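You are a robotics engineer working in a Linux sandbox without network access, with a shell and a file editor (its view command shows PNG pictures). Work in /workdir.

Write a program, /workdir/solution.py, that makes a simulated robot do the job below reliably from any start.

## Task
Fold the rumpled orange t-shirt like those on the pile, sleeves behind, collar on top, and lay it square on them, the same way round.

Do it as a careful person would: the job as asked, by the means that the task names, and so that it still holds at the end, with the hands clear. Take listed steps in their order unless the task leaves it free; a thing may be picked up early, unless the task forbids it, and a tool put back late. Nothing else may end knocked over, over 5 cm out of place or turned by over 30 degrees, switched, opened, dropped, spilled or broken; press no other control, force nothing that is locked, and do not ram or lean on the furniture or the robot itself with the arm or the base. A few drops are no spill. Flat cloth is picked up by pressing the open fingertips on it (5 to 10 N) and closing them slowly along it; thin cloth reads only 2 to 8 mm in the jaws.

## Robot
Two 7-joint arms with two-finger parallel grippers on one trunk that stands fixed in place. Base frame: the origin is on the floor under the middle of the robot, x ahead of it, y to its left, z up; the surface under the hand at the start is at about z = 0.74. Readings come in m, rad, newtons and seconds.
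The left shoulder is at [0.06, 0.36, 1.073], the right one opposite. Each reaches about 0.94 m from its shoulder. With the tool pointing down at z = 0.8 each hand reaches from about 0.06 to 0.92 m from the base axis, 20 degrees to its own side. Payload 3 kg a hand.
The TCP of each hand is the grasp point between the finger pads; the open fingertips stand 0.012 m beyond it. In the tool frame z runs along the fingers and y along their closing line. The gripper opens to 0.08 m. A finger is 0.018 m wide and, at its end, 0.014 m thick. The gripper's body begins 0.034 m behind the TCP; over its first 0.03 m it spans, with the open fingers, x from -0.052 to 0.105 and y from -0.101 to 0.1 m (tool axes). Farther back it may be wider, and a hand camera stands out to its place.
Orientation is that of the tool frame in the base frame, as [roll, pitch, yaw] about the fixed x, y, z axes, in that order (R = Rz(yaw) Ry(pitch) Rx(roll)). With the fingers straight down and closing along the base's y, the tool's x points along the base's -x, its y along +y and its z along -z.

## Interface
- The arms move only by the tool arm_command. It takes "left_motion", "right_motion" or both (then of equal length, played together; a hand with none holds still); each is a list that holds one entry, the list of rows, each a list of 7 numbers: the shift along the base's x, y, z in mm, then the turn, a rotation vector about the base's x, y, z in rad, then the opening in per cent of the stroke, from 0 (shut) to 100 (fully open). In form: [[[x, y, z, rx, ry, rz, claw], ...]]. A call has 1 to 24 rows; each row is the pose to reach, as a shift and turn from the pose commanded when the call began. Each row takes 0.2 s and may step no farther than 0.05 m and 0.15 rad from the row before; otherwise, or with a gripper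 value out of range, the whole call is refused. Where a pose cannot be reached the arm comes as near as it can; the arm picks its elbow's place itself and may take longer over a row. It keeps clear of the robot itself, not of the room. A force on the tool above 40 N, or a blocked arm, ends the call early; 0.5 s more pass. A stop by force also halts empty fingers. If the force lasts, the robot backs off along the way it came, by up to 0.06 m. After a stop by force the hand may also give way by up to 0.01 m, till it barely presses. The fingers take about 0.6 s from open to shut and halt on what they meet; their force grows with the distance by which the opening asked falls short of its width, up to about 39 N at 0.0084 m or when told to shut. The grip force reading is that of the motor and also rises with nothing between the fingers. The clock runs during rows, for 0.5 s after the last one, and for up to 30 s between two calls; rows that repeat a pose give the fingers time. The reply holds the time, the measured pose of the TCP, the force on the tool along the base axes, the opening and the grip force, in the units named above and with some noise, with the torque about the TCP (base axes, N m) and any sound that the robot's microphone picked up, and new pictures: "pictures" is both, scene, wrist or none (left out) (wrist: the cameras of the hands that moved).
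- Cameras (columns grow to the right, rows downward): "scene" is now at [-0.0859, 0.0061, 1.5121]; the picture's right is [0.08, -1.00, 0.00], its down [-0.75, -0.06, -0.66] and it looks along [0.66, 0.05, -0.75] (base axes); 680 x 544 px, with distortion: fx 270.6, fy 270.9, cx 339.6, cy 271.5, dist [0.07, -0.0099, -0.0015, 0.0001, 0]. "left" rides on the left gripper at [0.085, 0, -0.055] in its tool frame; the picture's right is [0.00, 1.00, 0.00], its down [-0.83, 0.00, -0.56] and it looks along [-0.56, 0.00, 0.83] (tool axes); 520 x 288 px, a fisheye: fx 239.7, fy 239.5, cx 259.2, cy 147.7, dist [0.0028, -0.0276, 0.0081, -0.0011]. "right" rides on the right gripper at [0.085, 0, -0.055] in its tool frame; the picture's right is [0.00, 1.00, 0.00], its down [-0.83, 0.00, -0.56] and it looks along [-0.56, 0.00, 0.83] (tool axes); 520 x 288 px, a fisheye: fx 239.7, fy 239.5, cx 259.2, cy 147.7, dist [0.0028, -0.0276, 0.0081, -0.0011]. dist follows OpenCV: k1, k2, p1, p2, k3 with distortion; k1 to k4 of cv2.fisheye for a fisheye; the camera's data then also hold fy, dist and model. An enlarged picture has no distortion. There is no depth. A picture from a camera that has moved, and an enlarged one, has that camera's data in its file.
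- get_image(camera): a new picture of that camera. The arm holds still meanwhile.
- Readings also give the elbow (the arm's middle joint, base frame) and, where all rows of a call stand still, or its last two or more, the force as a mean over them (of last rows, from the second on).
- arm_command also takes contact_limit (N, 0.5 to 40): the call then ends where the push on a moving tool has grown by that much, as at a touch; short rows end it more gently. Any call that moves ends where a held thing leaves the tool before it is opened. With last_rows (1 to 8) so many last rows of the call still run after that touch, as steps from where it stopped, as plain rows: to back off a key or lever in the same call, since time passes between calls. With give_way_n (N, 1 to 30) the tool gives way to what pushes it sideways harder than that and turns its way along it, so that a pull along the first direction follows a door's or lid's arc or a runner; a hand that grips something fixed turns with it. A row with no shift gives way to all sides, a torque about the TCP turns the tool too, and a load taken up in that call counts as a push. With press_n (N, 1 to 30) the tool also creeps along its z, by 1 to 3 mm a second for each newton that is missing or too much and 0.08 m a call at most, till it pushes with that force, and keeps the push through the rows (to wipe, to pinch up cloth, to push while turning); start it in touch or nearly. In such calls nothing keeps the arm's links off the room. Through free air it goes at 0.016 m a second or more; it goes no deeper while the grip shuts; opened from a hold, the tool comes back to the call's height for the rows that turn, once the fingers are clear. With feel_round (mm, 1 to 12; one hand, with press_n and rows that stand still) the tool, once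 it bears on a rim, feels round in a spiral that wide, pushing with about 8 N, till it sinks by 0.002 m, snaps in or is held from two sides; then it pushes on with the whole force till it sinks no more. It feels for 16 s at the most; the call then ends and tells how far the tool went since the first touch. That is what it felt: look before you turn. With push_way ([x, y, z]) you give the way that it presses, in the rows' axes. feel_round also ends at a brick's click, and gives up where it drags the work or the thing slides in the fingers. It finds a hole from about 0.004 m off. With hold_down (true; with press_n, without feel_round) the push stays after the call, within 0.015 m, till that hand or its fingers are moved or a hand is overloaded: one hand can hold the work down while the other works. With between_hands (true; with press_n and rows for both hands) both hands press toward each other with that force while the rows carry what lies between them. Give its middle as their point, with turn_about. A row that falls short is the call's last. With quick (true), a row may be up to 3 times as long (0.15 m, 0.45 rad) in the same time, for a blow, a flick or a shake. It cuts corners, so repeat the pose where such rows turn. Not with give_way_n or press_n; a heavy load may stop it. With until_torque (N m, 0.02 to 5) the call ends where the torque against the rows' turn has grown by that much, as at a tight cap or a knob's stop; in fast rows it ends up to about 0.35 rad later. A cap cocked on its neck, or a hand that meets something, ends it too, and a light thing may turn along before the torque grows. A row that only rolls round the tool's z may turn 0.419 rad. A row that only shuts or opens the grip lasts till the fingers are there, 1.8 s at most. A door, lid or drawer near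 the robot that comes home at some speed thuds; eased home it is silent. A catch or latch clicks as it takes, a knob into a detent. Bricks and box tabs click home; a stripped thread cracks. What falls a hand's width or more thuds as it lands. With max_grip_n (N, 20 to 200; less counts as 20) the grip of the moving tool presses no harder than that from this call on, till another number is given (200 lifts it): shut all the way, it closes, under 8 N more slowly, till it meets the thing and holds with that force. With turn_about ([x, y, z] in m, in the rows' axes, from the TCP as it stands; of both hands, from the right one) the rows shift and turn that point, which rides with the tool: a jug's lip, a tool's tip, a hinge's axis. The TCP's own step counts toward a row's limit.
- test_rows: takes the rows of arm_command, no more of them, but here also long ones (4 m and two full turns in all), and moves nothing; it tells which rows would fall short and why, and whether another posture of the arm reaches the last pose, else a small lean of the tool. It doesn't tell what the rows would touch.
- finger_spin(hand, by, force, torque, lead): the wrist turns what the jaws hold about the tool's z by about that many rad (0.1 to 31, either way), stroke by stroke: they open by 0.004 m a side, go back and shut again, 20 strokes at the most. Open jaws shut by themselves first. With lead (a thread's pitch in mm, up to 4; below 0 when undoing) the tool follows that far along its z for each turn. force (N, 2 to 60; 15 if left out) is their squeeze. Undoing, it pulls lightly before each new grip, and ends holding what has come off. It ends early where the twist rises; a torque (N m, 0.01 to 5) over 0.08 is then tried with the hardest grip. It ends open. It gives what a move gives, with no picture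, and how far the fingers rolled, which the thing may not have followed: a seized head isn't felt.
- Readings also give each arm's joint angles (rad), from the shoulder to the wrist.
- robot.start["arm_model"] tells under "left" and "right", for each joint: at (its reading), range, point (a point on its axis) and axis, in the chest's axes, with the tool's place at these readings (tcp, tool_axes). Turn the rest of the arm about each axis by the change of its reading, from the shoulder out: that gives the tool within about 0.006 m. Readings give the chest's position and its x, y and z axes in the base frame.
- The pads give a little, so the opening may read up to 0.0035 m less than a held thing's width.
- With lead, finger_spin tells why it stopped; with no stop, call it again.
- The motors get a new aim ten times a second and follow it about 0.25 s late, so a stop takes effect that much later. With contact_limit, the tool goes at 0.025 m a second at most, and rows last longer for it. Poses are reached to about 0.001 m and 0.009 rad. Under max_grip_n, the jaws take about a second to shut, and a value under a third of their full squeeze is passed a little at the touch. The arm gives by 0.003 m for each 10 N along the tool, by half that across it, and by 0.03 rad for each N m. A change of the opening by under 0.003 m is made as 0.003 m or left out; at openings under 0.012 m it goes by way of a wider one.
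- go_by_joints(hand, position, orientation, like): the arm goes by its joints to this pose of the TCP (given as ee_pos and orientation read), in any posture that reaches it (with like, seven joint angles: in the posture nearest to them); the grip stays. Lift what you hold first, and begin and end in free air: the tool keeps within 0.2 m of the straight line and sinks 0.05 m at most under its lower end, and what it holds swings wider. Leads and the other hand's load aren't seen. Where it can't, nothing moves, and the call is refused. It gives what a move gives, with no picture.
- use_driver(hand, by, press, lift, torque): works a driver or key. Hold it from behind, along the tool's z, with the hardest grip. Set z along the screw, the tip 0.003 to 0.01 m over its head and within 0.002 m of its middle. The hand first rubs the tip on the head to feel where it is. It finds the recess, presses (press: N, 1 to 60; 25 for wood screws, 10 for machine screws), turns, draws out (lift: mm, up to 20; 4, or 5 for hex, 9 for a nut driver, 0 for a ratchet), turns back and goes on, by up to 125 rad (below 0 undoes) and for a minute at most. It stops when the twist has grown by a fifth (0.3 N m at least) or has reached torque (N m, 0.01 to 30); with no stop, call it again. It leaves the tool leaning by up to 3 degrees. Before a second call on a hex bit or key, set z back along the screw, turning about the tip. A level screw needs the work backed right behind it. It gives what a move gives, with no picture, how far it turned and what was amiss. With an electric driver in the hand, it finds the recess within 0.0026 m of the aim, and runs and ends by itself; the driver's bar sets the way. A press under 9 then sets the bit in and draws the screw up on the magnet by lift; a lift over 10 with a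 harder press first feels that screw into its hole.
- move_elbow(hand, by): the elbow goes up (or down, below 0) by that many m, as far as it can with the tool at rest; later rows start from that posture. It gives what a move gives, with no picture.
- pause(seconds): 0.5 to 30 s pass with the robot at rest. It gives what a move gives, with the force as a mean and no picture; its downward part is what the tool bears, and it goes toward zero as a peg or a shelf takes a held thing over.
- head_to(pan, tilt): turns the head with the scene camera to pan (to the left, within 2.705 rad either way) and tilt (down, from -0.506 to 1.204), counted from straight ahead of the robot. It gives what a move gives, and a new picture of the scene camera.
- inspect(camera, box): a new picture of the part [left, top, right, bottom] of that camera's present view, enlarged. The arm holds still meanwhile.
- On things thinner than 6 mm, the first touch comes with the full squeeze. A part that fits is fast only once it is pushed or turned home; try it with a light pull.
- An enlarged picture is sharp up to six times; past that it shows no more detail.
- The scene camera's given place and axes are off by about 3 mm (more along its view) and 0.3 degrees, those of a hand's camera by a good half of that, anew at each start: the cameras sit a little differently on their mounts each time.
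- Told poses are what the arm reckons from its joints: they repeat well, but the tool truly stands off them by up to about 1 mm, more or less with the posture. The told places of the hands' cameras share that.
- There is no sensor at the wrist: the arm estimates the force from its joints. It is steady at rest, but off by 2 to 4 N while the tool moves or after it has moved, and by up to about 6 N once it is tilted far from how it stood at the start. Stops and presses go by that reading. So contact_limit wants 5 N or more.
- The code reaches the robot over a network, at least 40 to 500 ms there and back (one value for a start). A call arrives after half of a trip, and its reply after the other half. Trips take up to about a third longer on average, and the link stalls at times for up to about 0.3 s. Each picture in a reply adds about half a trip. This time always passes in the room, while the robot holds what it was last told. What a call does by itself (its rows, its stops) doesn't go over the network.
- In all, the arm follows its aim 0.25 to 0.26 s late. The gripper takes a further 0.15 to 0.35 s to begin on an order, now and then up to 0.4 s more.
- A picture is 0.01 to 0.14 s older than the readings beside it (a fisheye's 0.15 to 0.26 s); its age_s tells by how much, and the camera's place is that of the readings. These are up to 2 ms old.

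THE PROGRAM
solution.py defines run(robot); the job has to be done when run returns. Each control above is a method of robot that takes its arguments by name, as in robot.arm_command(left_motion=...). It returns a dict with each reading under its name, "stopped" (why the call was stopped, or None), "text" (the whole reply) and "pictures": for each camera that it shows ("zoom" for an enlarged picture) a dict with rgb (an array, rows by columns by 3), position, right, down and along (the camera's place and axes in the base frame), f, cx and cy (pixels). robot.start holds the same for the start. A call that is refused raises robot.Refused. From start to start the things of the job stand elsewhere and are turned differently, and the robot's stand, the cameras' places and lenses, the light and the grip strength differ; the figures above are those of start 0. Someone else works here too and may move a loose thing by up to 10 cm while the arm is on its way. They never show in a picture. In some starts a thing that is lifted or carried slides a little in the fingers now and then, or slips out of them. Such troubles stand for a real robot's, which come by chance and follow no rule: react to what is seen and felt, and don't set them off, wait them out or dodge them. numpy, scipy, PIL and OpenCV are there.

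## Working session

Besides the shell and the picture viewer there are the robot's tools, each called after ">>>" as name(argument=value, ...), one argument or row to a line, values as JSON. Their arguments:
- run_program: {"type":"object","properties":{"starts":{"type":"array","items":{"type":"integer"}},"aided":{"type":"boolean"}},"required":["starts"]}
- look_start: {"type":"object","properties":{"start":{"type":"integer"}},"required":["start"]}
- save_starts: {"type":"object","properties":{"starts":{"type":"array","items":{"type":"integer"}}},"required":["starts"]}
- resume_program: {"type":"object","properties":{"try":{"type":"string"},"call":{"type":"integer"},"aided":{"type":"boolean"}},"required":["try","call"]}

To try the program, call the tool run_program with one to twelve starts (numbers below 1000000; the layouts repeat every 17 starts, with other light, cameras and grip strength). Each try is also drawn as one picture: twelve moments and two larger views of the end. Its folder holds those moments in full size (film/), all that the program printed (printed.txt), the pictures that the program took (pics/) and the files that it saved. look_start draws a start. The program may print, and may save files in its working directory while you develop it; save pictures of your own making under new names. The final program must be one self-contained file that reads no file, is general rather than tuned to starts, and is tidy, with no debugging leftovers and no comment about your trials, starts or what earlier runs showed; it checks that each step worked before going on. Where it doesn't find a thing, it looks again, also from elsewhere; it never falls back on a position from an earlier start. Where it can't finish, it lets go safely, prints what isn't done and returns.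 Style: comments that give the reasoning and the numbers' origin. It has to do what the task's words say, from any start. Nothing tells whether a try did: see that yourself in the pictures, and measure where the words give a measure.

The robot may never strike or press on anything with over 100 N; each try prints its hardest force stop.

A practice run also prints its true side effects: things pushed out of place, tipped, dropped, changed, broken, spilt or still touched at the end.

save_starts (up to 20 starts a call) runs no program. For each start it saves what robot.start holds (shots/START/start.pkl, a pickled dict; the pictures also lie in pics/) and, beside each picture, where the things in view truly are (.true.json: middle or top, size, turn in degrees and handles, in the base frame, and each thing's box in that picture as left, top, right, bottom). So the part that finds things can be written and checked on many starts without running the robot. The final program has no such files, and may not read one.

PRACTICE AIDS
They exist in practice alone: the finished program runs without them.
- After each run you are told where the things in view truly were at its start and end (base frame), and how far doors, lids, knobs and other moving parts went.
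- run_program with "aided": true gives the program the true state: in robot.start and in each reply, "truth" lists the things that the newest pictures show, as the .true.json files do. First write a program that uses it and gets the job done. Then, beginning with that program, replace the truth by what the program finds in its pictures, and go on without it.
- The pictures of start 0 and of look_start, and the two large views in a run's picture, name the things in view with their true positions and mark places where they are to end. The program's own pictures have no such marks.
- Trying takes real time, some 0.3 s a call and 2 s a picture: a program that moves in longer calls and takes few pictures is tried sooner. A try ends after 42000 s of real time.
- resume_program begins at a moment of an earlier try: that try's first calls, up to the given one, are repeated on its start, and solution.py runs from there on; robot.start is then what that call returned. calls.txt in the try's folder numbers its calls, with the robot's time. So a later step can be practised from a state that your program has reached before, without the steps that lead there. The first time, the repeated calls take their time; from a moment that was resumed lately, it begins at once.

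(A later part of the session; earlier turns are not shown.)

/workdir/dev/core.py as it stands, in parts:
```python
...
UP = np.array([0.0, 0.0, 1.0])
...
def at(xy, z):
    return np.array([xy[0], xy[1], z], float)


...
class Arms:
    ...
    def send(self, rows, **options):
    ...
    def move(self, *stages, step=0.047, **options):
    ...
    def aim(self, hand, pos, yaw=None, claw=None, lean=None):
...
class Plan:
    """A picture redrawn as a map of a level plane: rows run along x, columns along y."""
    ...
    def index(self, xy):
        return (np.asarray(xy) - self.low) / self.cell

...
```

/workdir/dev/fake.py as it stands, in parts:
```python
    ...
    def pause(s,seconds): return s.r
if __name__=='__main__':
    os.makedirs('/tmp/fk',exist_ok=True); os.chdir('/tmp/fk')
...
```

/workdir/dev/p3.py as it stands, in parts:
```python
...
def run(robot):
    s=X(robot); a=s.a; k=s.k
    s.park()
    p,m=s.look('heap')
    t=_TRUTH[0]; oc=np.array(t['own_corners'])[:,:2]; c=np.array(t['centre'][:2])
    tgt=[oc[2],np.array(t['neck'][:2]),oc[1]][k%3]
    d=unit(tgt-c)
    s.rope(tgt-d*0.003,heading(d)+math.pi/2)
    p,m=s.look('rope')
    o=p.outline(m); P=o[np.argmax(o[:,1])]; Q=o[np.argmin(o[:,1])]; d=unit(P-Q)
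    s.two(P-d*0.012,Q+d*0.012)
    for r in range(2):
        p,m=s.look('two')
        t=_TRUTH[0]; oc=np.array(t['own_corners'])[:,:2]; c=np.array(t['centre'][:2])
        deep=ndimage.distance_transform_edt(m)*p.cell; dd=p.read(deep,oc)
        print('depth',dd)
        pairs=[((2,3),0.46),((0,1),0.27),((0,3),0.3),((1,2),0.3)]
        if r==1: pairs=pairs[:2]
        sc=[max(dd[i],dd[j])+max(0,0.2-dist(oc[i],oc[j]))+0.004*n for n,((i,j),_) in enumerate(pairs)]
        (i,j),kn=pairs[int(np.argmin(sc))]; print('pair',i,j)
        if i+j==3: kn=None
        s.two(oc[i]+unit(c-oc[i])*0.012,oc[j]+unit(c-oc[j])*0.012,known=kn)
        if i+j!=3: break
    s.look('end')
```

```bash
cd /workdir; cat > dev/sheet.py <<'E'
import sys,glob,pickle,re; sys.path.insert(0,'/workdir/dev')
from core import *
def top(f,res=0.002,size=0.64):
    d=pickle.load(open(f,'rb')); c=(np.array(d['lo'])+d['hi'])/2
    p=Plan(d['cam'],0.743,c-size/2,c+size/2-1e-6,res); im=p.rgb.copy()
    t=d.get('truth')
    if t:
        for n,q in enumerate(t['own_corners']+[t['neck']]):
            i,j=p.index(q[:2]); cv2.circle(im,(int(j),int(i)),3,[(0,0,255),(0,0,255),(0,255,0),(0,255,0),(255,0,255)][n],-1)
    im=im[::-1,::-1].copy()
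    cv2.putText(im,re.search(r'start(\d+)',f).group(1)+' '+f.split('/')[-1][:-4],(3,14),0,0.5,(255,255,0),1)
    return im
def grid(rows,out):
    n=max(map(len,rows)); z=np.zeros_like([r for r in rows if r][0][0])
    cv2.imwrite(out,np.vstack([np.hstack(r+[z]*(n-len(r))) for r in rows])[...,::-1])
if __name__=='__main__':
    run=sys.argv[1]; pat=sys.argv[2]; res=float(sys.argv[3]); rows=[]
    for k in sys.argv[4:]:
        rows.append([top(f,res) for f in sorted(glob.glob(f'/workdir/runs/{run}_start{k}/k*.pkl')) if re.search(pat,f)])
    grid(rows,'/workdir/pics/a.png')
E
python3 dev/sheet.py 004 'rope|two|end' 0.002 0 2 3 7 9 10
```

```text
(no output)
```

View /workdir/pics/a.png

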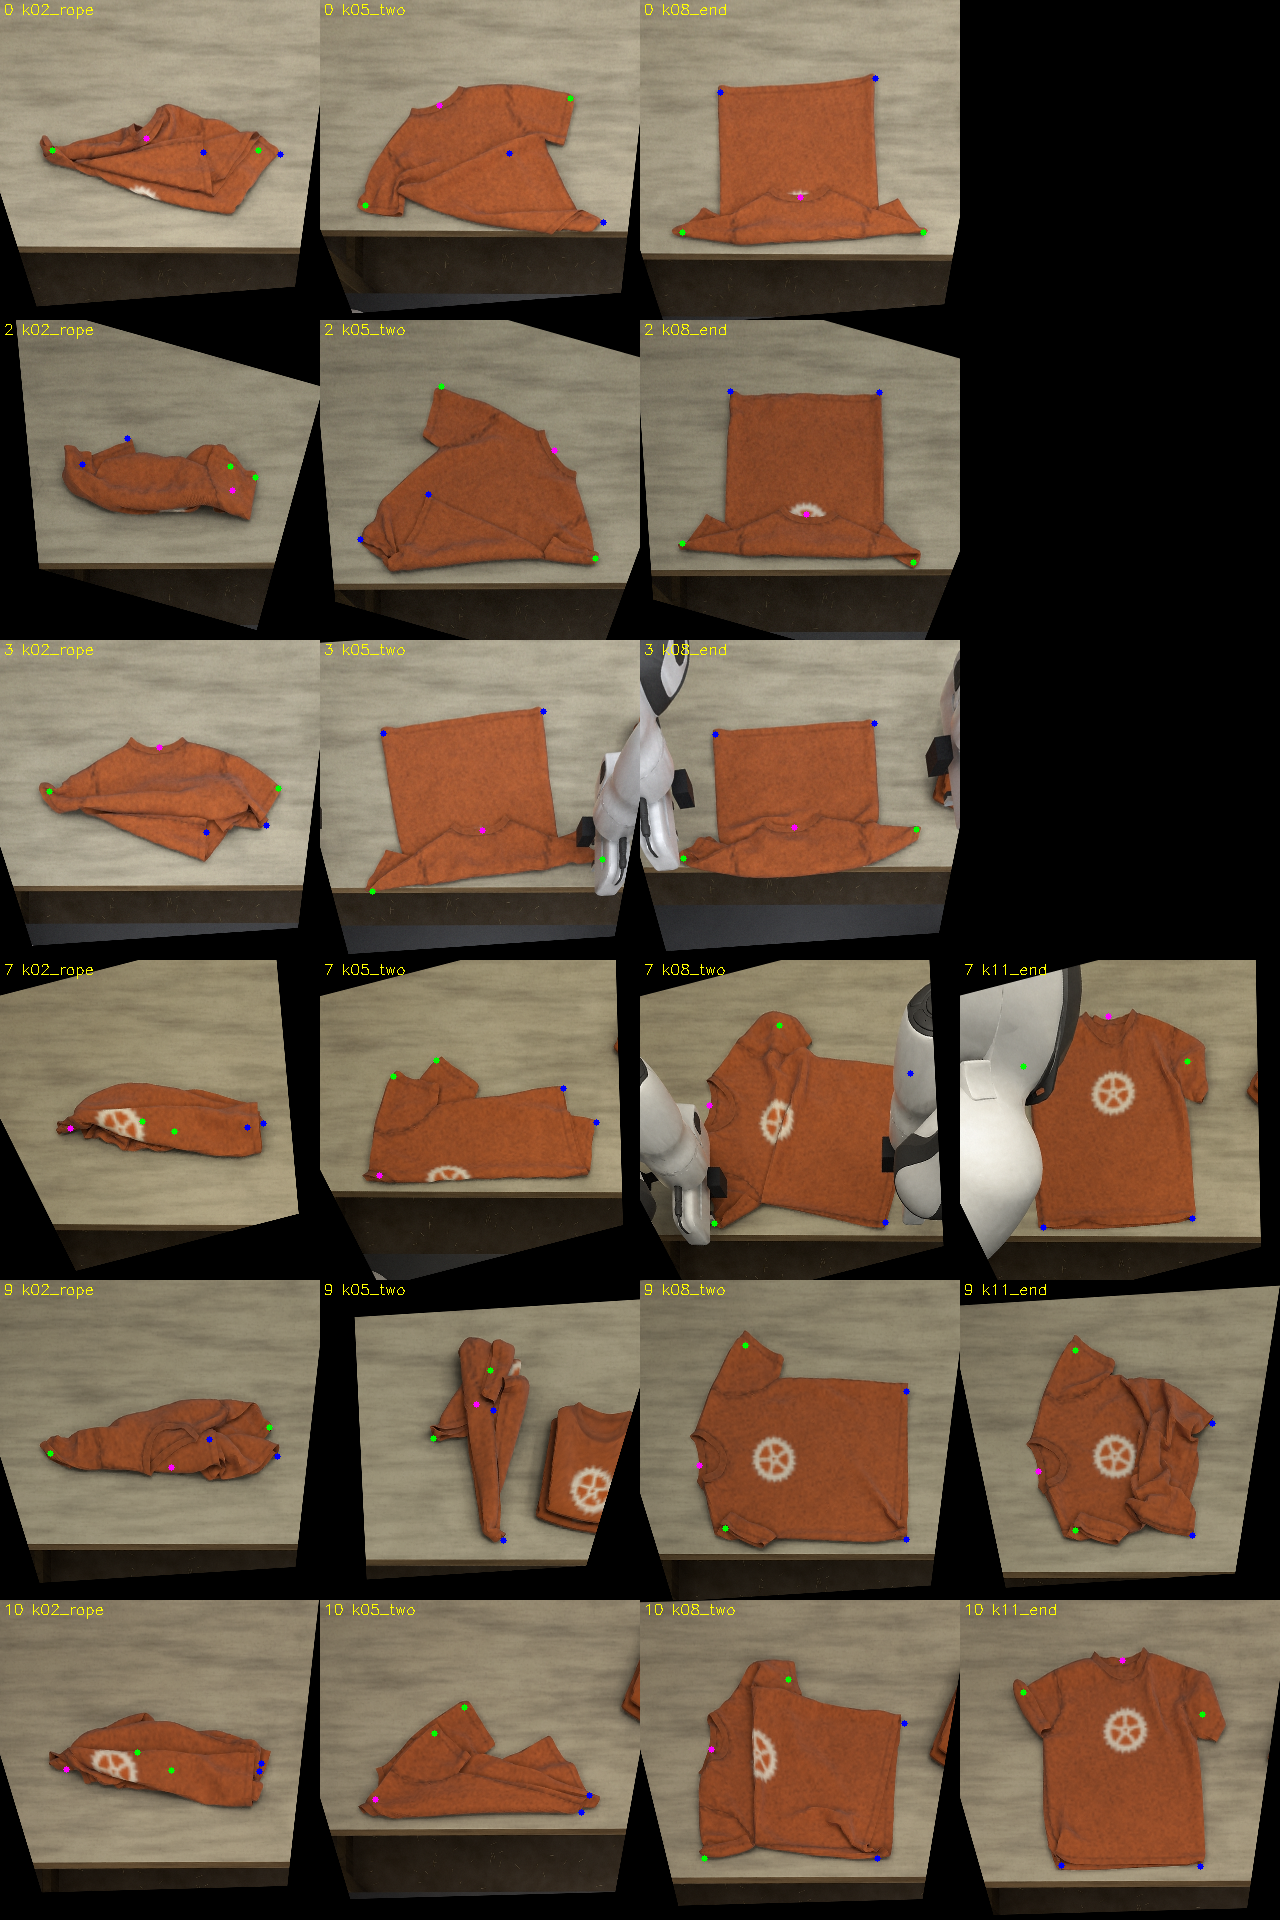

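```bash
cd /workdir; python3 dev/sheet.py 004 'rope|two' 0.0025 1 5 8 12 13 15; for k in 1 3 5 7 8 9 13 15; do echo == $k; grep -E "^\[|!!" runs/004_start$k/printed.txt | grep -v contact_limit | grep -v "changed by as much" | grep -m1 -B1 -A1 "NOT DONE" | sed -E 's/F=\[[^]]*\]//g; s/ g=[0-9.]*//g' | cut -c1-260; done
```

```text
== 1
[545s t=33.5] 5 rows   | l [0.3925, 0.2915, 0.757] err=3 yaw=-1.61 lean=0.00  gap=0.0392 | r [0.3766, -0.1202, 0.7597] err=0 yaw=1.53 lean=0.00  gap=0.04
[630s t=37.0] 5 rows {'press_n': 7, 'push_way': [0, 0, -1]} NOT DONE | l [0.3921, 0.2912, 0.7525] err=8 yaw=-1.61 lean=0.00  gap=0.0032 | r [0.3763, -0.1194, 0.7565] err=4 yaw=1.53 lean=0.00  gap=0.004
   !! stopped in row 5 (left hand): the force on the tool passed its limit at 54 N (the readings are from after the stop); the commanded pose is now the measured one | left joints allow a turn about the tool's z of: [3.142, -4.363] / right joints allow a turn 
== 3
[818s t=49.3] 21 rows   | l [0.2844, 0.2942, 0.7669] err=2 yaw=-1.57 lean=0.00  gap=0.0029 | r [0.2852, -0.2345, 0.766] err=1 yaw=1.57 lean=0.00  gap=0.0042
[856s t=51.9] 4 rows  NOT DONE | l [0.2854, 0.2952, 0.813] err=92 yaw=-1.57 lean=0.00  gap=0.0357 | r [0.2853, -0.235, 0.7848] err=120 yaw=1.57 lean=0.00  gap=0.0361
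   !! None | right hand out of reach, approached as far as the arm can: row 2 (row 2: joint 4 at its end (1 is at the shoulder); short by 0.028 m and 0.0 rad) / left joints allow a turn about the tool's z of: [5.061, -0.349] / right joints allow a turn about t
== 5
[1062s t=54.7] 21 rows   | l [0.2897, 0.2594, 0.7655] err=1 yaw=-1.57 lean=0.00  gap=0.0031 | r [0.2909, -0.2013, 0.7644] err=2 yaw=1.57 lean=0.00  gap=0.0041
[1105s t=57.4] 4 rows  NOT DONE | l [0.2902, 0.2598, 0.8123] err=93 yaw=-1.57 lean=0.00  gap=0.036 | r [0.2906, -0.2015, 0.7935] err=112 yaw=1.57 lean=0.00  gap=0.036
   !! None | right hand out of reach, approached as far as the arm can: row 2 (row 2: joint 4 at its end (1 is at the shoulder); short by 0.018 m and 0.0 rad) / left joints allow a turn about the tool's z of: [0.698, -5.934] / right joints allow a turn about t
== 7
[1408s t=88.7] 21 rows   | l [0.3341, 0.3233, 0.7658] err=1 yaw=-1.57 lean=0.00  gap=0.0036 | r [0.3355, -0.0596, 0.7647] err=1 yaw=1.57 lean=0.00  gap=0.0029
[1435s t=91.2] 4 rows  NOT DONE | l [0.3351, 0.324, 0.7768] err=128 yaw=-1.57 lean=0.00  gap=0.0355 | r [0.3358, -0.0586, 0.8115] err=94 yaw=1.57 lean=0.00  gap=0.0357
   !! None | left hand out of reach, approached as far as the arm can: row 2 (row 2: the arm would meet the robot's body; short by 0.035 m and 0.0 rad) / left joints allow a turn about the tool's z of: [0.524, -2.618] / right joints allow a turn about the tool
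== 8
[553s t=31.7] 5 rows   | l [0.4151, 0.311, 0.7557] err=5 yaw=-1.51 lean=0.00  gap=0.039 | r [0.4414, -0.0775, 0.7604] err=1 yaw=1.63 lean=0.00  gap=0.04
[592s t=33.3] 4 rows {'press_n': 7, 'push_way': [0, 0, -1]} NOT DONE | l [0.4111, 0.3111, 0.7535] err=9 yaw=-1.51 lean=0.00  gap=0.031 | r [0.4419, -0.0776, 0.758] err=2 yaw=1.63 lean=0.00  gap=0.0022
   !! stopped in row 4 (left hand): the force on the tool passed its limit at 84 N (the readings are from after the stop); the commanded pose is now the measured one | left joints allow a turn about the tool's z of: [3.142, -4.363] / right joints allow a turn 
== 9
[1547s t=99.7] 5 rows {'press_n': 7, 'push_way': [0, 0, -1]}  | l [0.3281, -0.1396, 0.7542] err=6 yaw=-0.00 lean=0.00  gap=0.0036 | r [0.6118, -0.141, 0.7545] err=6 yaw=3.14 lean=0.00  gap=0.0036
[1582s t=102.3] 15 rows  NOT DONE | l [0.3535, -0.1013, 0.9391] err=434 yaw=-1.57 lean=0.00  gap=0.0036 | r [0.5976, -0.1372, 0.9573] err=270 yaw=1.57 lean=0.00  gap=0.0036
   !! None | left hand out of reach, approached as far as the arm can: row 6 (row 6: the arm would meet the other arm; short by 0.029 m and 0.087 rad) / left joints allow a turn about the tool's z of: [4.189, -1.92] / right joints allow a turn about the tool's
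== 13
[433s t=28.2] 5 rows   | l [0.4433, 0.387, 0.7574] err=3 yaw=-1.62 lean=0.00  gap=0.0394 | r [0.4231, -0.0104, 0.7618] err=2 yaw=1.52 lean=0.00  gap=0.04
[657s t=35.3] 5 rows {'press_n': 7, 'push_way': [0, 0, -1]} NOT DONE | l [0.4434, 0.3871, 0.7528] err=7 yaw=-1.62 lean=0.00  gap=0.0034 | r [0.4237, -0.0102, 0.762] err=2 yaw=1.52 lean=0.00  gap=0.0061
   !! stopped in row 5 (left hand): the force on the tool passed its limit at 40 N (the readings are from after the stop); the commanded pose is now the measured one | left joints allow a turn about the tool's z of: [2.793, -4.712] / right joints allow a turn 
== 15
[856s t=51.9] 21 rows   | l [0.289, 0.3067, 0.7657] err=1 yaw=-1.57 lean=0.00  gap=0.0044 | r [0.2908, -0.2479, 0.7656] err=1 yaw=1.57 lean=0.00  gap=0.0036
[934s t=58.8] 4 rows  NOT DONE | l [0.29, 0.3073, 0.9052] err=0 yaw=-1.57 lean=0.00  gap=0.0364 | r [0.2926, -0.2472, 0.8702] err=35 yaw=1.57 lean=0.00  gap=0.0356
   !! None | right hand out of reach, approached as far as the arm can: row 4 (row 4: joint 4 at its end (1 is at the shoulder); short by 0.035 m and 0.0 rad) / left joints allow a turn about the tool's z of: [5.061, -0.698] / right joints allow a turn about t
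```

View /workdir/pics/a.png

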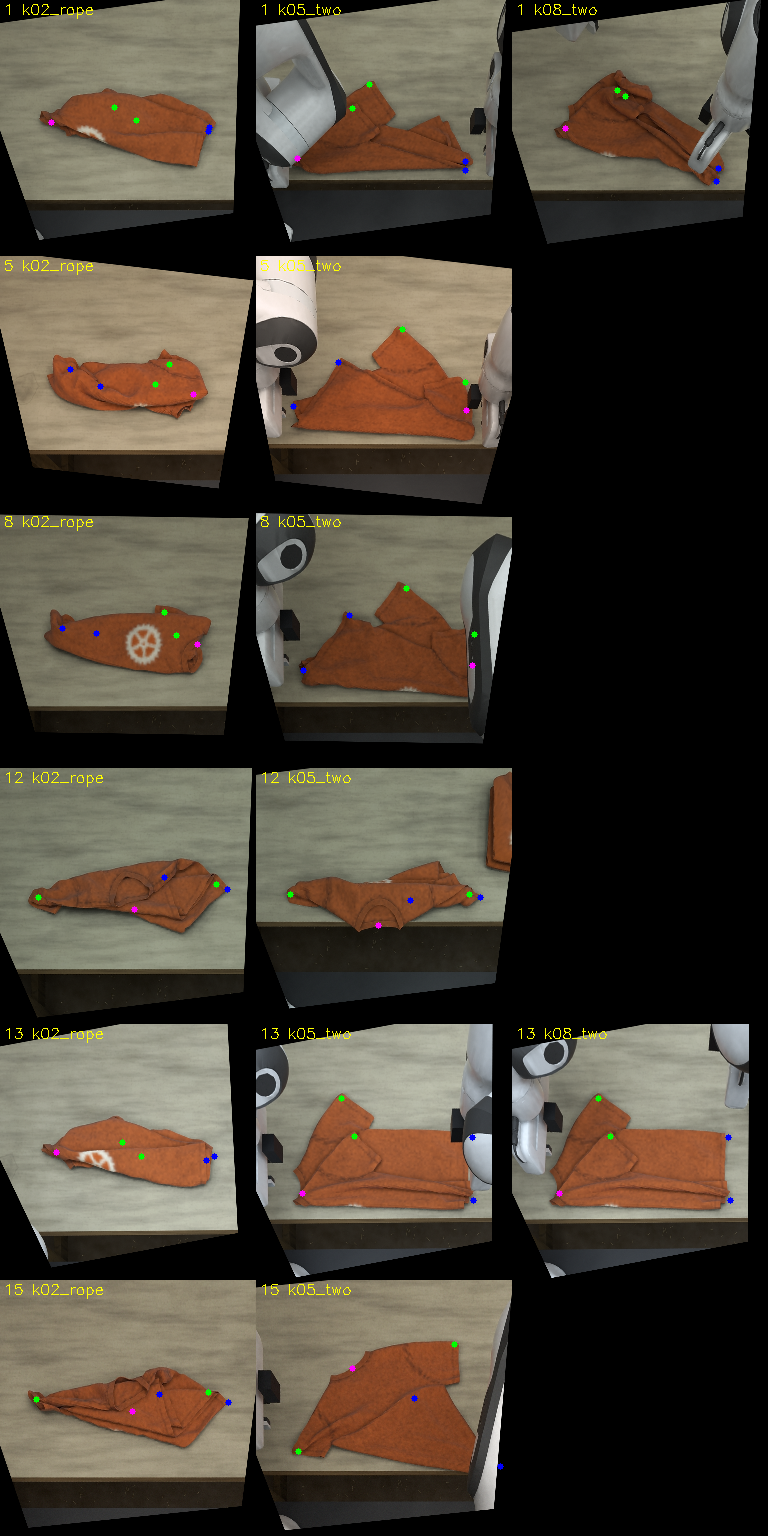

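View /workdir/runs/004_start3/film.png

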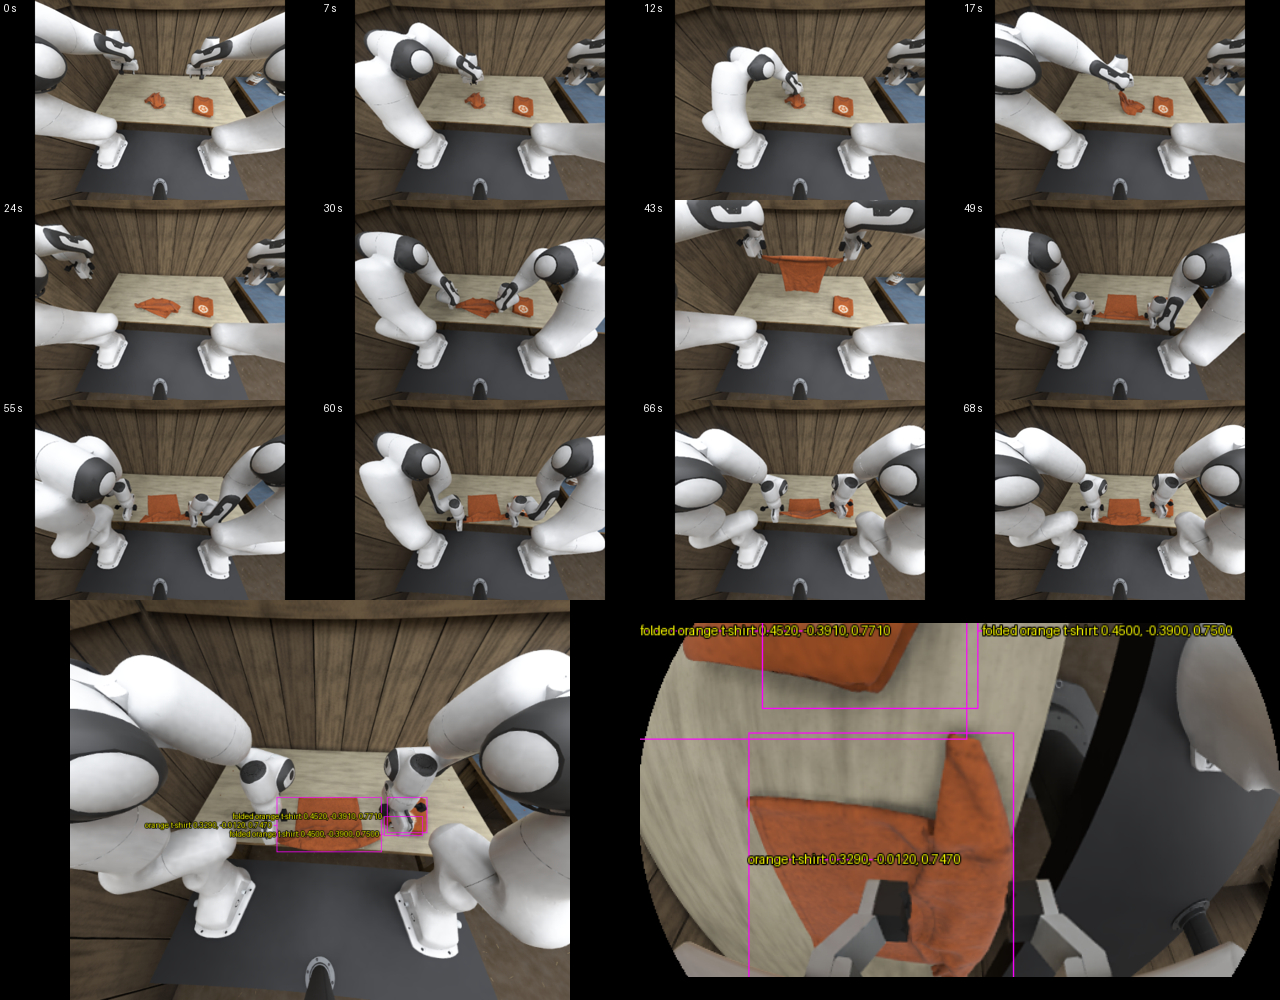

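```bash
cd /workdir; python3 - <<'E'
import re,glob
for k in (0,1,2,3,5,7,8,9,10,12,13,15):
    L=[l for l in open(f'runs/004_start{k}/printed.txt') if l.startswith('[') or '!!' in l]
    for i,l in enumerate(L):
        if 'press_n' in l and L[i-1].startswith('[') and 'NOT' not in L[i-1]:
            f=lambda s:re.findall(r'\| (\w) \[([^\]]*)\].*?F=\[([^\]]*)\] gap=([\d.]+) g=([\d.]+)',s)
            t=lambda s:[float(v) for v in re.match(r'\[(\d+)s t=([\d.]+)',s).groups()]
            out=f'{k:2d} dt={t(l)[1]-t(L[i-1])[1]:.1f} '
            for a,b in zip(f(L[i-1]),f(l)):
                out+=f"| {a[0]} {a[1]:23s} F {a[2].split(',')[2]:5s}-> z{b[1].split(',')[2]} F{b[2].split(',')[2]} gap {b[3]} g {b[4]} "
            print(out, 'STOP' if 'NOT' in l else '')
E
grep -E "^\[" runs/004_start10/printed.txt | cut -c1-50 | head -22 | tr '\n' ';'
```

```text
 0 dt=6.3 | l 0.6716, -0.0284, 0.7605 F  1.9 -> z 0.7544 F 7.6 gap 0.0038 g 12.2  
 0 dt=6.3 | l 0.5009, 0.2779, 0.7564  F  2.1 -> z 0.7558 F 7.0 gap 0.0022 g 39.5 | r 0.4777, -0.1722, 0.7602 F  0.3 -> z 0.7537 F 7.1 gap 0.0038 g 10.9  
 0 dt=3.4 | l 0.3466, 0.3178, 0.7602  F  -0.4-> z 0.7546 F 10.3 gap 0.0036 g 38.9 | r 0.5495, -0.0722, 0.7598 F  0.1 -> z 0.7548 F 6.5 gap 0.0034 g 39.0  
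 1 dt=7.2 | l 0.4458, 0.1915, 0.7593  F  0.5 -> z 0.7555 F 7.0 gap 0.0065 g 9.5  
 1 dt=3.5 | l 0.3925, 0.2915, 0.757   F  0.9 -> z 0.7525 F 1.6 gap 0.0032 g 20.9 | r 0.3766, -0.1202, 0.7597 F  1.7 -> z 0.7565 F 2.8 gap 0.004 g 20.9  STOP
 1 dt=7.4 | l 0.4166, 0.0729, 0.7592  F  0.6 -> z 0.7545 F 6.9 gap 0.0043 g 6.5 | r 0.2384, -0.1536, 0.7594 F  1.6 -> z 0.7567 F 6.9 gap 0.0054 g 20.6  
 2 dt=6.1 | l 0.594, -0.1495, 0.761   F  3.8 -> z 0.7574 F 7.4 gap 0.0076 g 8.9  
 2 dt=6.2 | l 0.4591, 0.2979, 0.7585  F  3.5 -> z 0.758 F 6.4 gap 0.0065 g 11.8 | r 0.442, -0.064, 0.7605   F  0.7 -> z 0.7552 F 7.1 gap 0.0036 g 6.6  
 2 dt=1.9 | l 0.6626, 0.1321, 0.7606  F  -0.3-> z 0.7543 F 7.1 gap 0.0029 g 20.9 | r 0.3372, -0.1616, 0.7601 F  -0.1-> z 0.7558 F 6.2 gap 0.0043 g 21.1  
 3 dt=2.6 | l 0.571, 0.1104, 0.7601   F  0.7 -> z 0.7545 F 7.3 gap 0.0038 g 23.8  
 3 dt=7.2 | l 0.4343, 0.2962, 0.7573  F  -0.2-> z 0.7536 F 7.2 gap 0.0029 g 5.3 | r 0.4277, -0.1604, 0.7599 F  -0.2-> z 0.7546 F 4.7 gap 0.0042 g 16.5  
 3 dt=3.2 | l 0.2394, 0.193, 0.7598   F  1.2 -> z 0.7545 F 9.6 gap 0.0032 g 24.5 | r 0.3007, -0.2461, 0.7597 F  0.2 -> z 0.7524 F 7.6 gap 0.0044 g 24.5  
 5 dt=6.9 | l 0.6085, -0.1172, 0.7608 F  0.9 -> z 0.758 F 7.1 gap 0.0065 g 22.6  
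 5 dt=4.4 | l 0.4228, 0.3212, 0.7564  F  0.2 -> z 0.7542 F 5.2 gap 0.0031 g 43.7 | r 0.3835, -0.0559, 0.7595 F  -0.9-> z 0.7565 F 6.6 gap 0.0044 g 44.0  
 7 dt=4.4 | l 0.5756, 0.2397, 0.7606  F  -0.9-> z 0.7547 F 7.0 gap 0.0049 g 31.1  
 7 dt=7.6 | l 0.4835, 0.3834, 0.7566  F  -0.6-> z 0.7516 F 5.6 gap 0.0032 g 31.0 | r 0.4373, -0.0007, 0.762  F  3.5 -> z 0.761 F 6.7 gap 0.0032 g 30.4  
 7 dt=7.4 | l 0.54, 0.207, 0.7604     F  -1.1-> z 0.7542 F 7.8 gap 0.0036 g 8.1 | r 0.4256, -0.0988, 0.7604 F  1.1 -> z 0.7547 F 6.8 gap 0.003 g 6.4  
 7 dt=6.9 | l 0.3219, -0.0103, 0.7606 F  0.0 -> z 0.755 F 7.5 gap 0.0042 g 9.6 | r 0.6055, -0.0564, 0.7597 F  -0.3-> z 0.7545 F 7.0 gap 0.0036 g 10.8  
 8 dt=6.2 | l 0.5948, -0.0189, 0.7606 F  0.7 -> z 0.7572 F 6.9 gap 0.0062 g 19.3  
 8 dt=1.6 | l 0.4151, 0.311, 0.7557   F  0.5 -> z 0.7535 F 0.9 gap 0.031 g 1.7 | r 0.4414, -0.0775, 0.7604 F  0.5 -> z 0.758 F 2.6 gap 0.0022 g 43.3  STOP
 9 dt=3.0 | l 0.623, -0.0125, 0.7606  F  0.2 -> z 0.7535 F 6.6 gap 0.0036 g 21.1  
 9 dt=7.5 | l 0.4884, 0.3108, 0.7561  F  1.7 -> z 0.7546 F 7.0 gap 0.0028 g 5.2 | r 0.482, -0.1417, 0.7604  F  0.2 -> z 0.7549 F 7.2 gap 0.0036 g 21.0  
 9 dt=3.2 | l 0.6585, -0.2385, 0.7662 F  5.0 -> z 0.7645 F 7.9 gap 0.0048 g 20.6 | r 0.3428, -0.2632, 0.7606 F  -0.3-> z 0.757 F 6.6 gap 0.0024 g 20.8  
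 9 dt=3.1 | l 0.3279, -0.1399, 0.7603 F  0.6 -> z 0.7542 F 6.5 gap 0.0036 g 20.7 | r 0.6114, -0.1426, 0.7603 F  -0.6-> z 0.7545 F 8.5 gap 0.0036 g 20.6  
10 dt=6.2 | l 0.6068, 0.0453, 0.7603  F  -1.6-> z 0.7542 F 7.0 gap 0.0062 g 10.4  
10 dt=2.2 | l 0.4922, 0.3106, 0.7562  F  0.0 -> z 0.7517 F 7.2 gap 0.0031 g 24.4 | r 0.5039, -0.1056, 0.7609 F  -2.6-> z 0.7548 F 6.8 gap 0.0028 g 24.2  
10 dt=6.2 | l 0.5254, 0.0809, 0.7611  F  -0.1-> z 0.754 F 7.0 gap 0.004 g 8.3 | r 0.3617, -0.156, 0.7605  F  1.8 -> z 0.7583 F 6.9 gap 0.0034 g 24.0  
10 dt=3.0 | l 0.3383, -0.1186, 0.7609 F  1.8 -> z 0.7554 F 8.1 gap 0.0034 g 24.4 | r 0.597, -0.1702, 0.761   F  -1.3-> z 0.7547 F 7.5 gap 0.0031 g 23.6  
12 dt=6.3 | l 0.696, 0.0731, 0.7606   F  0.3 -> z 0.7539 F 5.7 gap 0.0039 g 8.8  
12 dt=2.6 | l 0.4631, 0.3872, 0.7564  F  1.2 -> z 0.7542 F 8.4 gap 0.003 g 33.3 | r 0.4873, -0.0802, 0.7602 F  -1.4-> z 0.7541 F 6.9 gap 0.0035 g 32.6  
12 dt=2.8 | l 0.3563, 0.2769, 0.7605  F  0.1 -> z 0.7537 F 20.4 gap 0.0037 g 32.9 | r 0.3583, -0.1513, 0.7608 F  2.1 -> z 0.7587 F 6.6 gap 0.0067 g 18.9  
13 dt=2.8 | l 0.579, 0.1796, 0.7606   F  1.9 -> z 0.7561 F 8.3 gap 0.0045 g 42.8  
13 dt=7.1 | l 0.4433, 0.387, 0.7574   F  2.5 -> z 0.7528 F 2.2 gap 0.0034 g 12.0 | r 0.4231, -0.0104, 0.7618 F  5.7 -> z 0.762 F 4.9 gap 0.0061 g 27.2  STOP
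15 dt=4.0 | l 0.606, 0.0661, 0.7598   F  0.1 -> z 0.7542 F 7.9 gap 0.0036 g 21.8  
15 dt=7.0 | l 0.4478, 0.2859, 0.7566  F  -0.4-> z 0.7546 F 7.1 gap 0.0044 g 6.4 | r 0.4248, -0.1859, 0.7598 F  1.2 -> z 0.7542 F 6.9 gap 0.0039 g 6.5  
15 dt=7.8 | l 0.2913, 0.2949, 0.7595  F  1.1 -> z 0.7542 F 7.0 gap 0.0044 g 22.1 | r 0.5465, -0.0768, 0.7598 F  0.8 -> z 0.7548 F 7.1 gap 0.0039 g 6.2  
[7s t=3.3] 10 rows   | l [0.4499, 0.5604, 1.0798] ;[17s t=6.6] 12 rows   | l [0.6066, 0.0452, 0.9119];[36s t=8.2] 5 rows   | l [0.6068, 0.0453, 0.7603] ;[243s t=14.4] 4 rows {'press_n': 7, 'push_way': [0;[378s t=19.8] 24 rows   | l [0.4878, 0.0832, 0.935;[424s t=21.5] 6 rows   | l [0.4879, 0.2909, 0.7657;[457s t=23.3] 4 rows   | l [0.4876, 0.2906, 0.9057;[463s t=26.2] 8 rows   | l [0.4484, 0.5601, 1.0754;[474s t=30.2] 11 rows   | l [0.492, 0.3107, 0.9082;[506s t=32.5] 5 rows   | l [0.4922, 0.3106, 0.7562;[561s t=34.7] 4 rows {'press_n': 7, 'push_way': [0;[643s t=38.3] 11 rows   | l [0.5395, 0.2582, 1.216;[689s t=40.5] 10 rows {'contact_limit': 5} NOT DON;[796s t=45.5] 21 rows   | l [0.3403, 0.2816, 0.765;[890s t=51.4] 4 rows   | l [0.3399, 0.2816, 0.9056;[899s t=54.8] 10 rows   | l [0.4502, 0.5597, 1.080;[909s t=58.6] 11 rows   | l [0.5257, 0.0825, 0.913;[945s t=60.9] 5 rows   | l [0.5254, 0.0809, 0.7611;[1094s t=67.1] 4 rows {'press_n': 7, 'push_way': [;[1161s t=70.1] 12 rows   | l [0.5388, 0.1939, 1.21;[1208s t=72.6] 10 rows {'contact_limit': 5} NOT DO;[1307s t=77.7] 21 rows   | l [0.3394, 0.2233, 0.76;
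```

```bash
cd /workdir; for k in 0 9 7; do echo == $k; grep -E "^\[" runs/004_start$k/printed.txt | python3 -c "
import sys,re
for l in list(sys.stdin)[2:16]:
    print(re.match(r'\[[^\]]*\] \d+ rows',l).group(0), 'P' if 'press' in l else ' ', re.findall(r'F=\[([^\]]*)\] gap=([\d.]+) g=([\d.]+)',l))"; done; grep -A25 -m1 "press close" runs/003_start13/printed.txt | grep -v "right_\|name" | cut -c1-300
python3 - <<'E'
import pickle,glob,cv2,numpy as np
ims=[pickle.load(open(f,'rb'))['cam']['rgb'] for f in ['runs/004_start0/k03_hang.pkl','runs/004_start0/k04_taut.pkl','runs/004_start2/k03_hang.pkl','runs/004_start2/k04_taut.pkl','runs/004_start10/k09_hang.pkl','runs/004_start10/k10_taut.pkl']]
ims=[cv2.resize(i,(510,408)) for i in ims]
cv2.imwrite('pics/a.png',np.vstack([np.hstack(ims[0::2]),np.hstack(ims[1::2])])[...,::-1])
E
```

```text
== 0
[38s t=10.2] 5 rows   [('1.6, 0.1, 1.9', '0.0401', '0.0')]
[232s t=16.5] 4 rows P [('1.5, 1.2, 7.6', '0.0038', '12.2')]
[390s t=22.8] 24 rows   [('1.2, 1.2, 0.8', '0.0036', '11.7')]
[439s t=24.7] 6 rows   [('0.8, -0.4, 0.5', '0.0038', '11.6')]
[478s t=26.6] 4 rows   [('2.5, 0.5, -2.4', '0.0358', '0.1')]
[485s t=29.1] 9 rows   [('2.1, 0.5, -1.6', '0.0389', '0.0'), ('-1.2, -2.5, -1.9', '0.0401', '0.1')]
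[497s t=33.2] 10 rows   [('1.2, 1.2, -0.9', '0.0389', '0.0'), ('-0.3, 0.4, 0.2', '0.0401', '0.0')]
[515s t=34.9] 5 rows   [('0.3, 0.3, 2.1', '0.0386', '0.1'), ('-2.9, -1.9, 0.3', '0.0401', '0.1')]
[678s t=41.2] 4 rows P [('0.3, 0.3, 7.0', '0.0022', '39.5'), ('-4.6, -2.2, 7.1', '0.0038', '10.9')]
[748s t=44.3] 11 rows   [('0.8, 0.0, -0.9', '0.0022', '39.0'), ('-0.4, -1.0, 2.0', '0.0038', '10.8')]
[818s t=48.1] 11 rows   [('0.4, -2.2, -0.6', '0.0022', '38.9'), ('-2.2, 0.9, 0.3', '0.0038', '11.0')]
[941s t=53.5] 21 rows   [('1.4, -2.7, -0.4', '0.0022', '38.6'), ('0.2, 1.7, 0.1', '0.0038', '10.5')]
[1037s t=60.1] 4 rows   [('2.1, 0.7, -0.4', '0.036', '0.0'), ('-0.5, -2.3, -0.7', '0.0358', '0.0')]
[1044s t=63.5] 9 rows   [('1.9, 2.5, -0.6', '0.0391', '0.1'), ('-0.2, -0.9, 0.4', '0.0389', '0.0')]
== 9
[35s t=8.8] 5 rows   [('0.1, -1.5, 0.2', '0.04', '0.1')]
[134s t=11.8] 5 rows P [('1.4, 0.1, 6.6', '0.0036', '21.1')]
[274s t=17.3] 24 rows   [('-1.0, -0.5, 0.1', '0.0032', '21.1')]
[327s t=19.2] 6 rows   [('-0.8, -0.2, 0.1', '0.0032', '20.9')]
[368s t=21.1] 4 rows   [('0.0, 0.3, -1.4', '0.0364', '0.1')]
[375s t=23.4] 8 rows   [('-0.2, -0.7, -0.7', '0.0392', '0.1'), ('-1.7, 0.2, 0.2', '0.04', '0.0')]
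[385s t=26.9] 10 rows   [('-1.0, -0.9, 0.2', '0.0392', '0.1'), ('-2.6, -0.3, -0.7', '0.04', '0.1')]
[398s t=28.6] 5 rows   [('-0.8, -0.7, 1.7', '0.0396', '0.1'), ('-1.7, -1.2, 0.2', '0.04', '0.1')]
[587s t=36.1] 5 rows P [('-1.2, 0.4, 7.0', '0.0028', '5.2'), ('-0.7, -2.1, 7.2', '0.0036', '21.0')]
[660s t=39.2] 11 rows   [('-0.2, -0.6, -1.2', '0.0024', '4.2'), ('-0.8, 0.1, -0.8', '0.0036', '21.4')]
[745s t=43.2] 11 rows   [('-0.7, 0.1, 0.3', '0.0004', '0.0'), ('-0.9, -1.1, -1.4', '0.0036', '21.0')]
[865s t=48.4] 21 rows   [('0.4, -1.4, 0.0', '0.0004', '0.1'), ('-0.1, -1.2, -0.7', '0.0036', '21.2')]
[974s t=53.8] 4 rows   [('-0.8, 0.0, -0.9', '0.0356', '0.0'), ('-2.2, -1.7, -0.1', '0.0356', '0.0')]
[980s t=56.4] 9 rows   [('0.5, -0.3, -0.8', '0.0384', '0.0'), ('-1.0, 0.7, -1.0', '0.0388', '0.0')]
== 7
[64s t=9.8] 5 rows   [('0.1, 0.0, -0.9', '0.0401', '0.1')]
[201s t=14.2] 5 rows P [('-1.3, 1.0, 7.0', '0.0049', '31.1')]
[345s t=19.8] 24 rows   [('-0.5, -1.2, -0.5', '0.0047', '30.8')]
[399s t=22.0] 7 rows   [('0.7, -1.7, -1.9', '0.0047', '31.0')]
[433s t=24.0] 4 rows   [('0.2, -1.9, -2.3', '0.0357', '0.0')]
[437s t=26.7] 6 rows   [('0.6, -1.9, 0.4', '0.0397', '0.1'), ('-1.3, -0.8, -0.2', '0.0401', '0.1')]
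[449s t=31.6] 13 rows   [('-0.7, -1.8, -1.1', '0.0397', '0.1'), ('-1.8, -0.4, -0.2', '0.0401', '0.1')]
[470s t=33.4] 5 rows   [('0.3, -1.2, -0.6', '0.0397', '0.2'), ('-1.1, -0.1, 3.5', '0.0401', '0.4')]
[684s t=41.0] 5 rows P [('-0.8, -1.4, 5.6', '0.0032', '31.0'), ('-1.6, 0.2, 6.7', '0.0032', '30.4')]
[777s t=44.9] 12 rows   [('0.2, -1.0, -0.9', '0.0032', '30.7'), ('-1.7, 1.4, 0.6', '0.0032', '31.1')]
[825s t=47.6] 10 rows   [('-0.3, -4.0, -1.1', '0.0032', '31.5'), ('-1.5, 0.4, -1.2', '0.0032', '31.2')]
[967s t=53.7] 21 rows   [('0.2, -2.5, -1.3', '0.0032', '31.0'), ('-0.1, 0.7, -0.2', '0.003', '31.1')]
[1057s t=60.0] 4 rows   [('0.0, -2.3, -0.6', '0.0363', '0.1'), ('0.2, 0.5, -0.3', '0.0361', '0.0')]
[1063s t=63.4] 12 rows   [('-1.4, -3.4, -0.8', '0.0393', '0.1'), ('-0.5, -1.1, -0.1', '0.0391', '0.2')]
[221s t=13.3] press close None ('l', [0.6421, 0.0714, 0.7549], [0.6, -1.1, 6.7], 0.0037, 14.1) ('r', [0.4012, -0.5494, 1.1001], [-0.9, 0.8, -0.4], 0.08, 0.1)
t: 13.3
left_ee_pos: [0.6421, 0.0714, 0.7549]
left_orientation: [3.137, 0.002, 3.007]
left_wrist_force: [0.6, -1.1, 6.7]
left_mean force: [0.44, -0.56, 6.79]
left_moment: [0.39, -0.23, -0.03]
left_finger_gap: 0.0037
left_grip_force: 14.1
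left_joint angles: [0.356, 0.792, 0.108, 1.772, -0.148, 0.586, 0.422]
left_elbow: [0.322, 0.2531, 1.237]
left joints allow a turn about the tool's z of: [4.538, -2.269]
chest position: [-0.0002, -0.0001, 1.0731]
chest axes: [[1.0, 0.0, 0.0001], [0.0, 1.0, 0.0], [-0.0001, 0.0, 1.0]]
head pan, tilt: [0.183, 0.855]
[295s t=17.1] lift None ('l', [0.5481, 0.1006, 1.3567], [0.1, -0.6, 0.7], 0.0037, 13.6) ('r', [0.4014, -0.5493, 1.1], [-0.1, 1.2, -0.3], 0.08, 0.1)
```

View /workdir/pics/a.png

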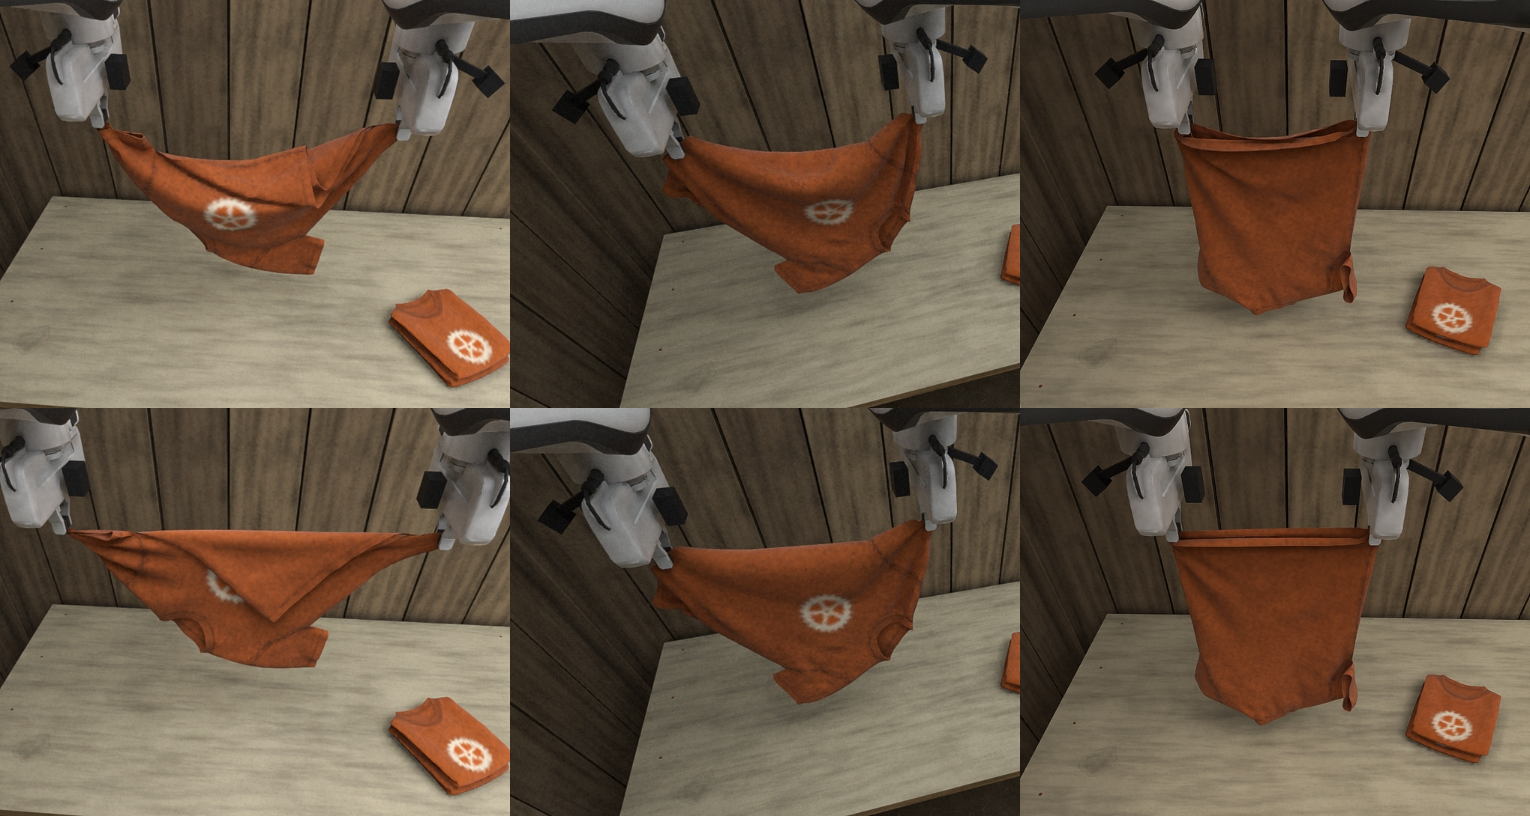

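```bash
cd /workdir; cat > dev/p4.py <<'E'
def run(robot):
    a=Arms(robot); h='left'; out=open('log.txt','w')
    import builtins,sys
    def say(tag,t0):
        r=a.reading; out.write(f"{tag}: dt={r['t']-t0:.1f} z={r[h+'_ee_pos'][2]} Fz={r[h+'_wrist_force'][2]} gap={r[h+'_finger_gap']} g={r[h+'_grip_force']} {(r['stopped'] or '')[:90]}\n"); out.flush()
    sys.stdout=open('full.txt','w')
    home=np.array([0.55,0.45,0.80])
    def reset(z=0.80,claw=50):
        a.move({h:a.aim(h,at(home,z+0.02),0.0,claw)},{h:a.aim(h,at(home,z),0.0,claw),'rows':3})
    def seq(tag,steps,z=0.80,c0=50,**o):
        reset(z,c0); p=a.pose[h]; t0=a.reading['t']
        a.send([{h:p._replace(pos=p.pos+np.array([d,0,0])/1000,claw=c)} for d,c in steps],**o); say(tag,t0)
    seq('only',[(0,0)])
    seq('only2',[(0,25),(0,0)])
    seq('0.5mm',[(0.5,0),(0.5,0),(0.5,0)])
    seq('1mm',[(1,0),(1,0),(1,0)])
    seq('2mm',[(2,0),(2,0),(2,0)])
    seq('4mm',[(4,0),(4,0),(4,0)])
    seq('ramp1mm',[(1,37),(0,25),(1,12),(0,0),(0,0)])
    seq('ramp2mm',[(2,37),(0,25),(2,12),(0,0),(0,0)])
    seq('open only',[(0,45)],c0=0)
    seq('open 2mm',[(2,45),(2,45),(2,45)],c0=0)
    P=dict(press_n=7,push_way=[0,0,-1])
    for i in range(3):
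        seq('press only',[(0,50)]*3+[(0,0)],z=0.756,**P)
        seq('press 2mm',[(0,50)]*3+[(2,0),(2,0),(2,0)],z=0.756,**P)
        seq('press ramp',[(0,50)]*3+[(1,37),(0,25),(1,12),(0,0),(0,0)],z=0.756,**P)
    seq('press still',[(0,50)]*3,z=0.757,**P)
    seq('touch',[(0,50)],z=0.76); p=a.pose[h]; t0=a.reading['t']
    a.move({h:p._replace(pos=p.pos-UP*0.02)},step=0.003,contact_limit=5); say('touch',t0)
    seq('max only',[(0,0)],max_grip_n=40)
    for i in range(2):
        seq('max press only',[(0,50)]*3+[(0,0)],z=0.756,max_grip_n=40,**P)
    seq('max 2mm',[(2,0),(2,0),(2,0),(2,0)],max_grip_n=40)
    # posture near the body and far out
    for xy,yaw in [((0.42,0.30),-1.57),((0.38,0.2),-1.57),((0.34,0.15),-1.57),((0.34,0.0),-1.57),((0.45,0.5),-1.2),((0.8,0.2),-3.14),((0.85,0.1),-3.3),((0.86,0.0),-3.4),((0.6,-0.3),-3.9),((0.45,0.5),-1.2)]:
        for z in (0.92,0.78,0.92):
            ok=a.move({h:a.aim(h,at(xy,z),yaw,50)}); r=a.reading
            if z<0.8 or not ok: out.write(f"{xy} {z} {ok} lean={np.linalg.norm(a.pose[h].lean):.2f} {r[h+'_ee_pos']} {r[h+'_joint angles']} {r[h+'_elbow']} {[l[:150] for l in r['text'].split(chr(10)) if 'short' in l]}\n")
    out.close()
E
cat dev/core.py dev/log.py dev/p4.py > solution.py
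```

```text
(no output)
```

>>> run_program(
  starts=[16],
  aided=true,
)

```text
start 16: the program ran to its end; ended at 133 s after 82 calls; force stops 13, the hardest at 103 N; side effects: none; picture: runs/005_start16/film.png
truly, at the start (base frame, m): orange t-shirt middle [0.428, -0.136, 0.768], its own corners (two of the hem, then the upper outer ends) [[0.402, -0.196, 0.742], [0.492, -0.18, 0.742], [0.523, -0.154, 0.741], [0.341, -0.168, 0.741]], the middle of its top edge [0.463, -0.04, 0.742], 20% lying open; folded orange t-shirt middle [0.411, -0.428, 0.771], turned -121.0 degrees; folded orange t-shirt middle [0.409, -0.42, 0.75], turned -124.0 degrees
truly, at the end (base frame, m): orange t-shirt middle [0.428, -0.136, 0.768], its own corners (two of the hem, then the upper outer ends) [[0.402, -0.196, 0.742], [0.492, -0.18, 0.742], [0.523, -0.154, 0.741], [0.341, -0.168, 0.741]], the middle of its top edge [0.463, -0.04, 0.742], 20% lying open; folded orange t-shirt middle [0.411, -0.428, 0.771], turned -121.0 degrees; folded orange t-shirt middle [0.409, -0.42, 0.75], turned -124.0 degrees
```

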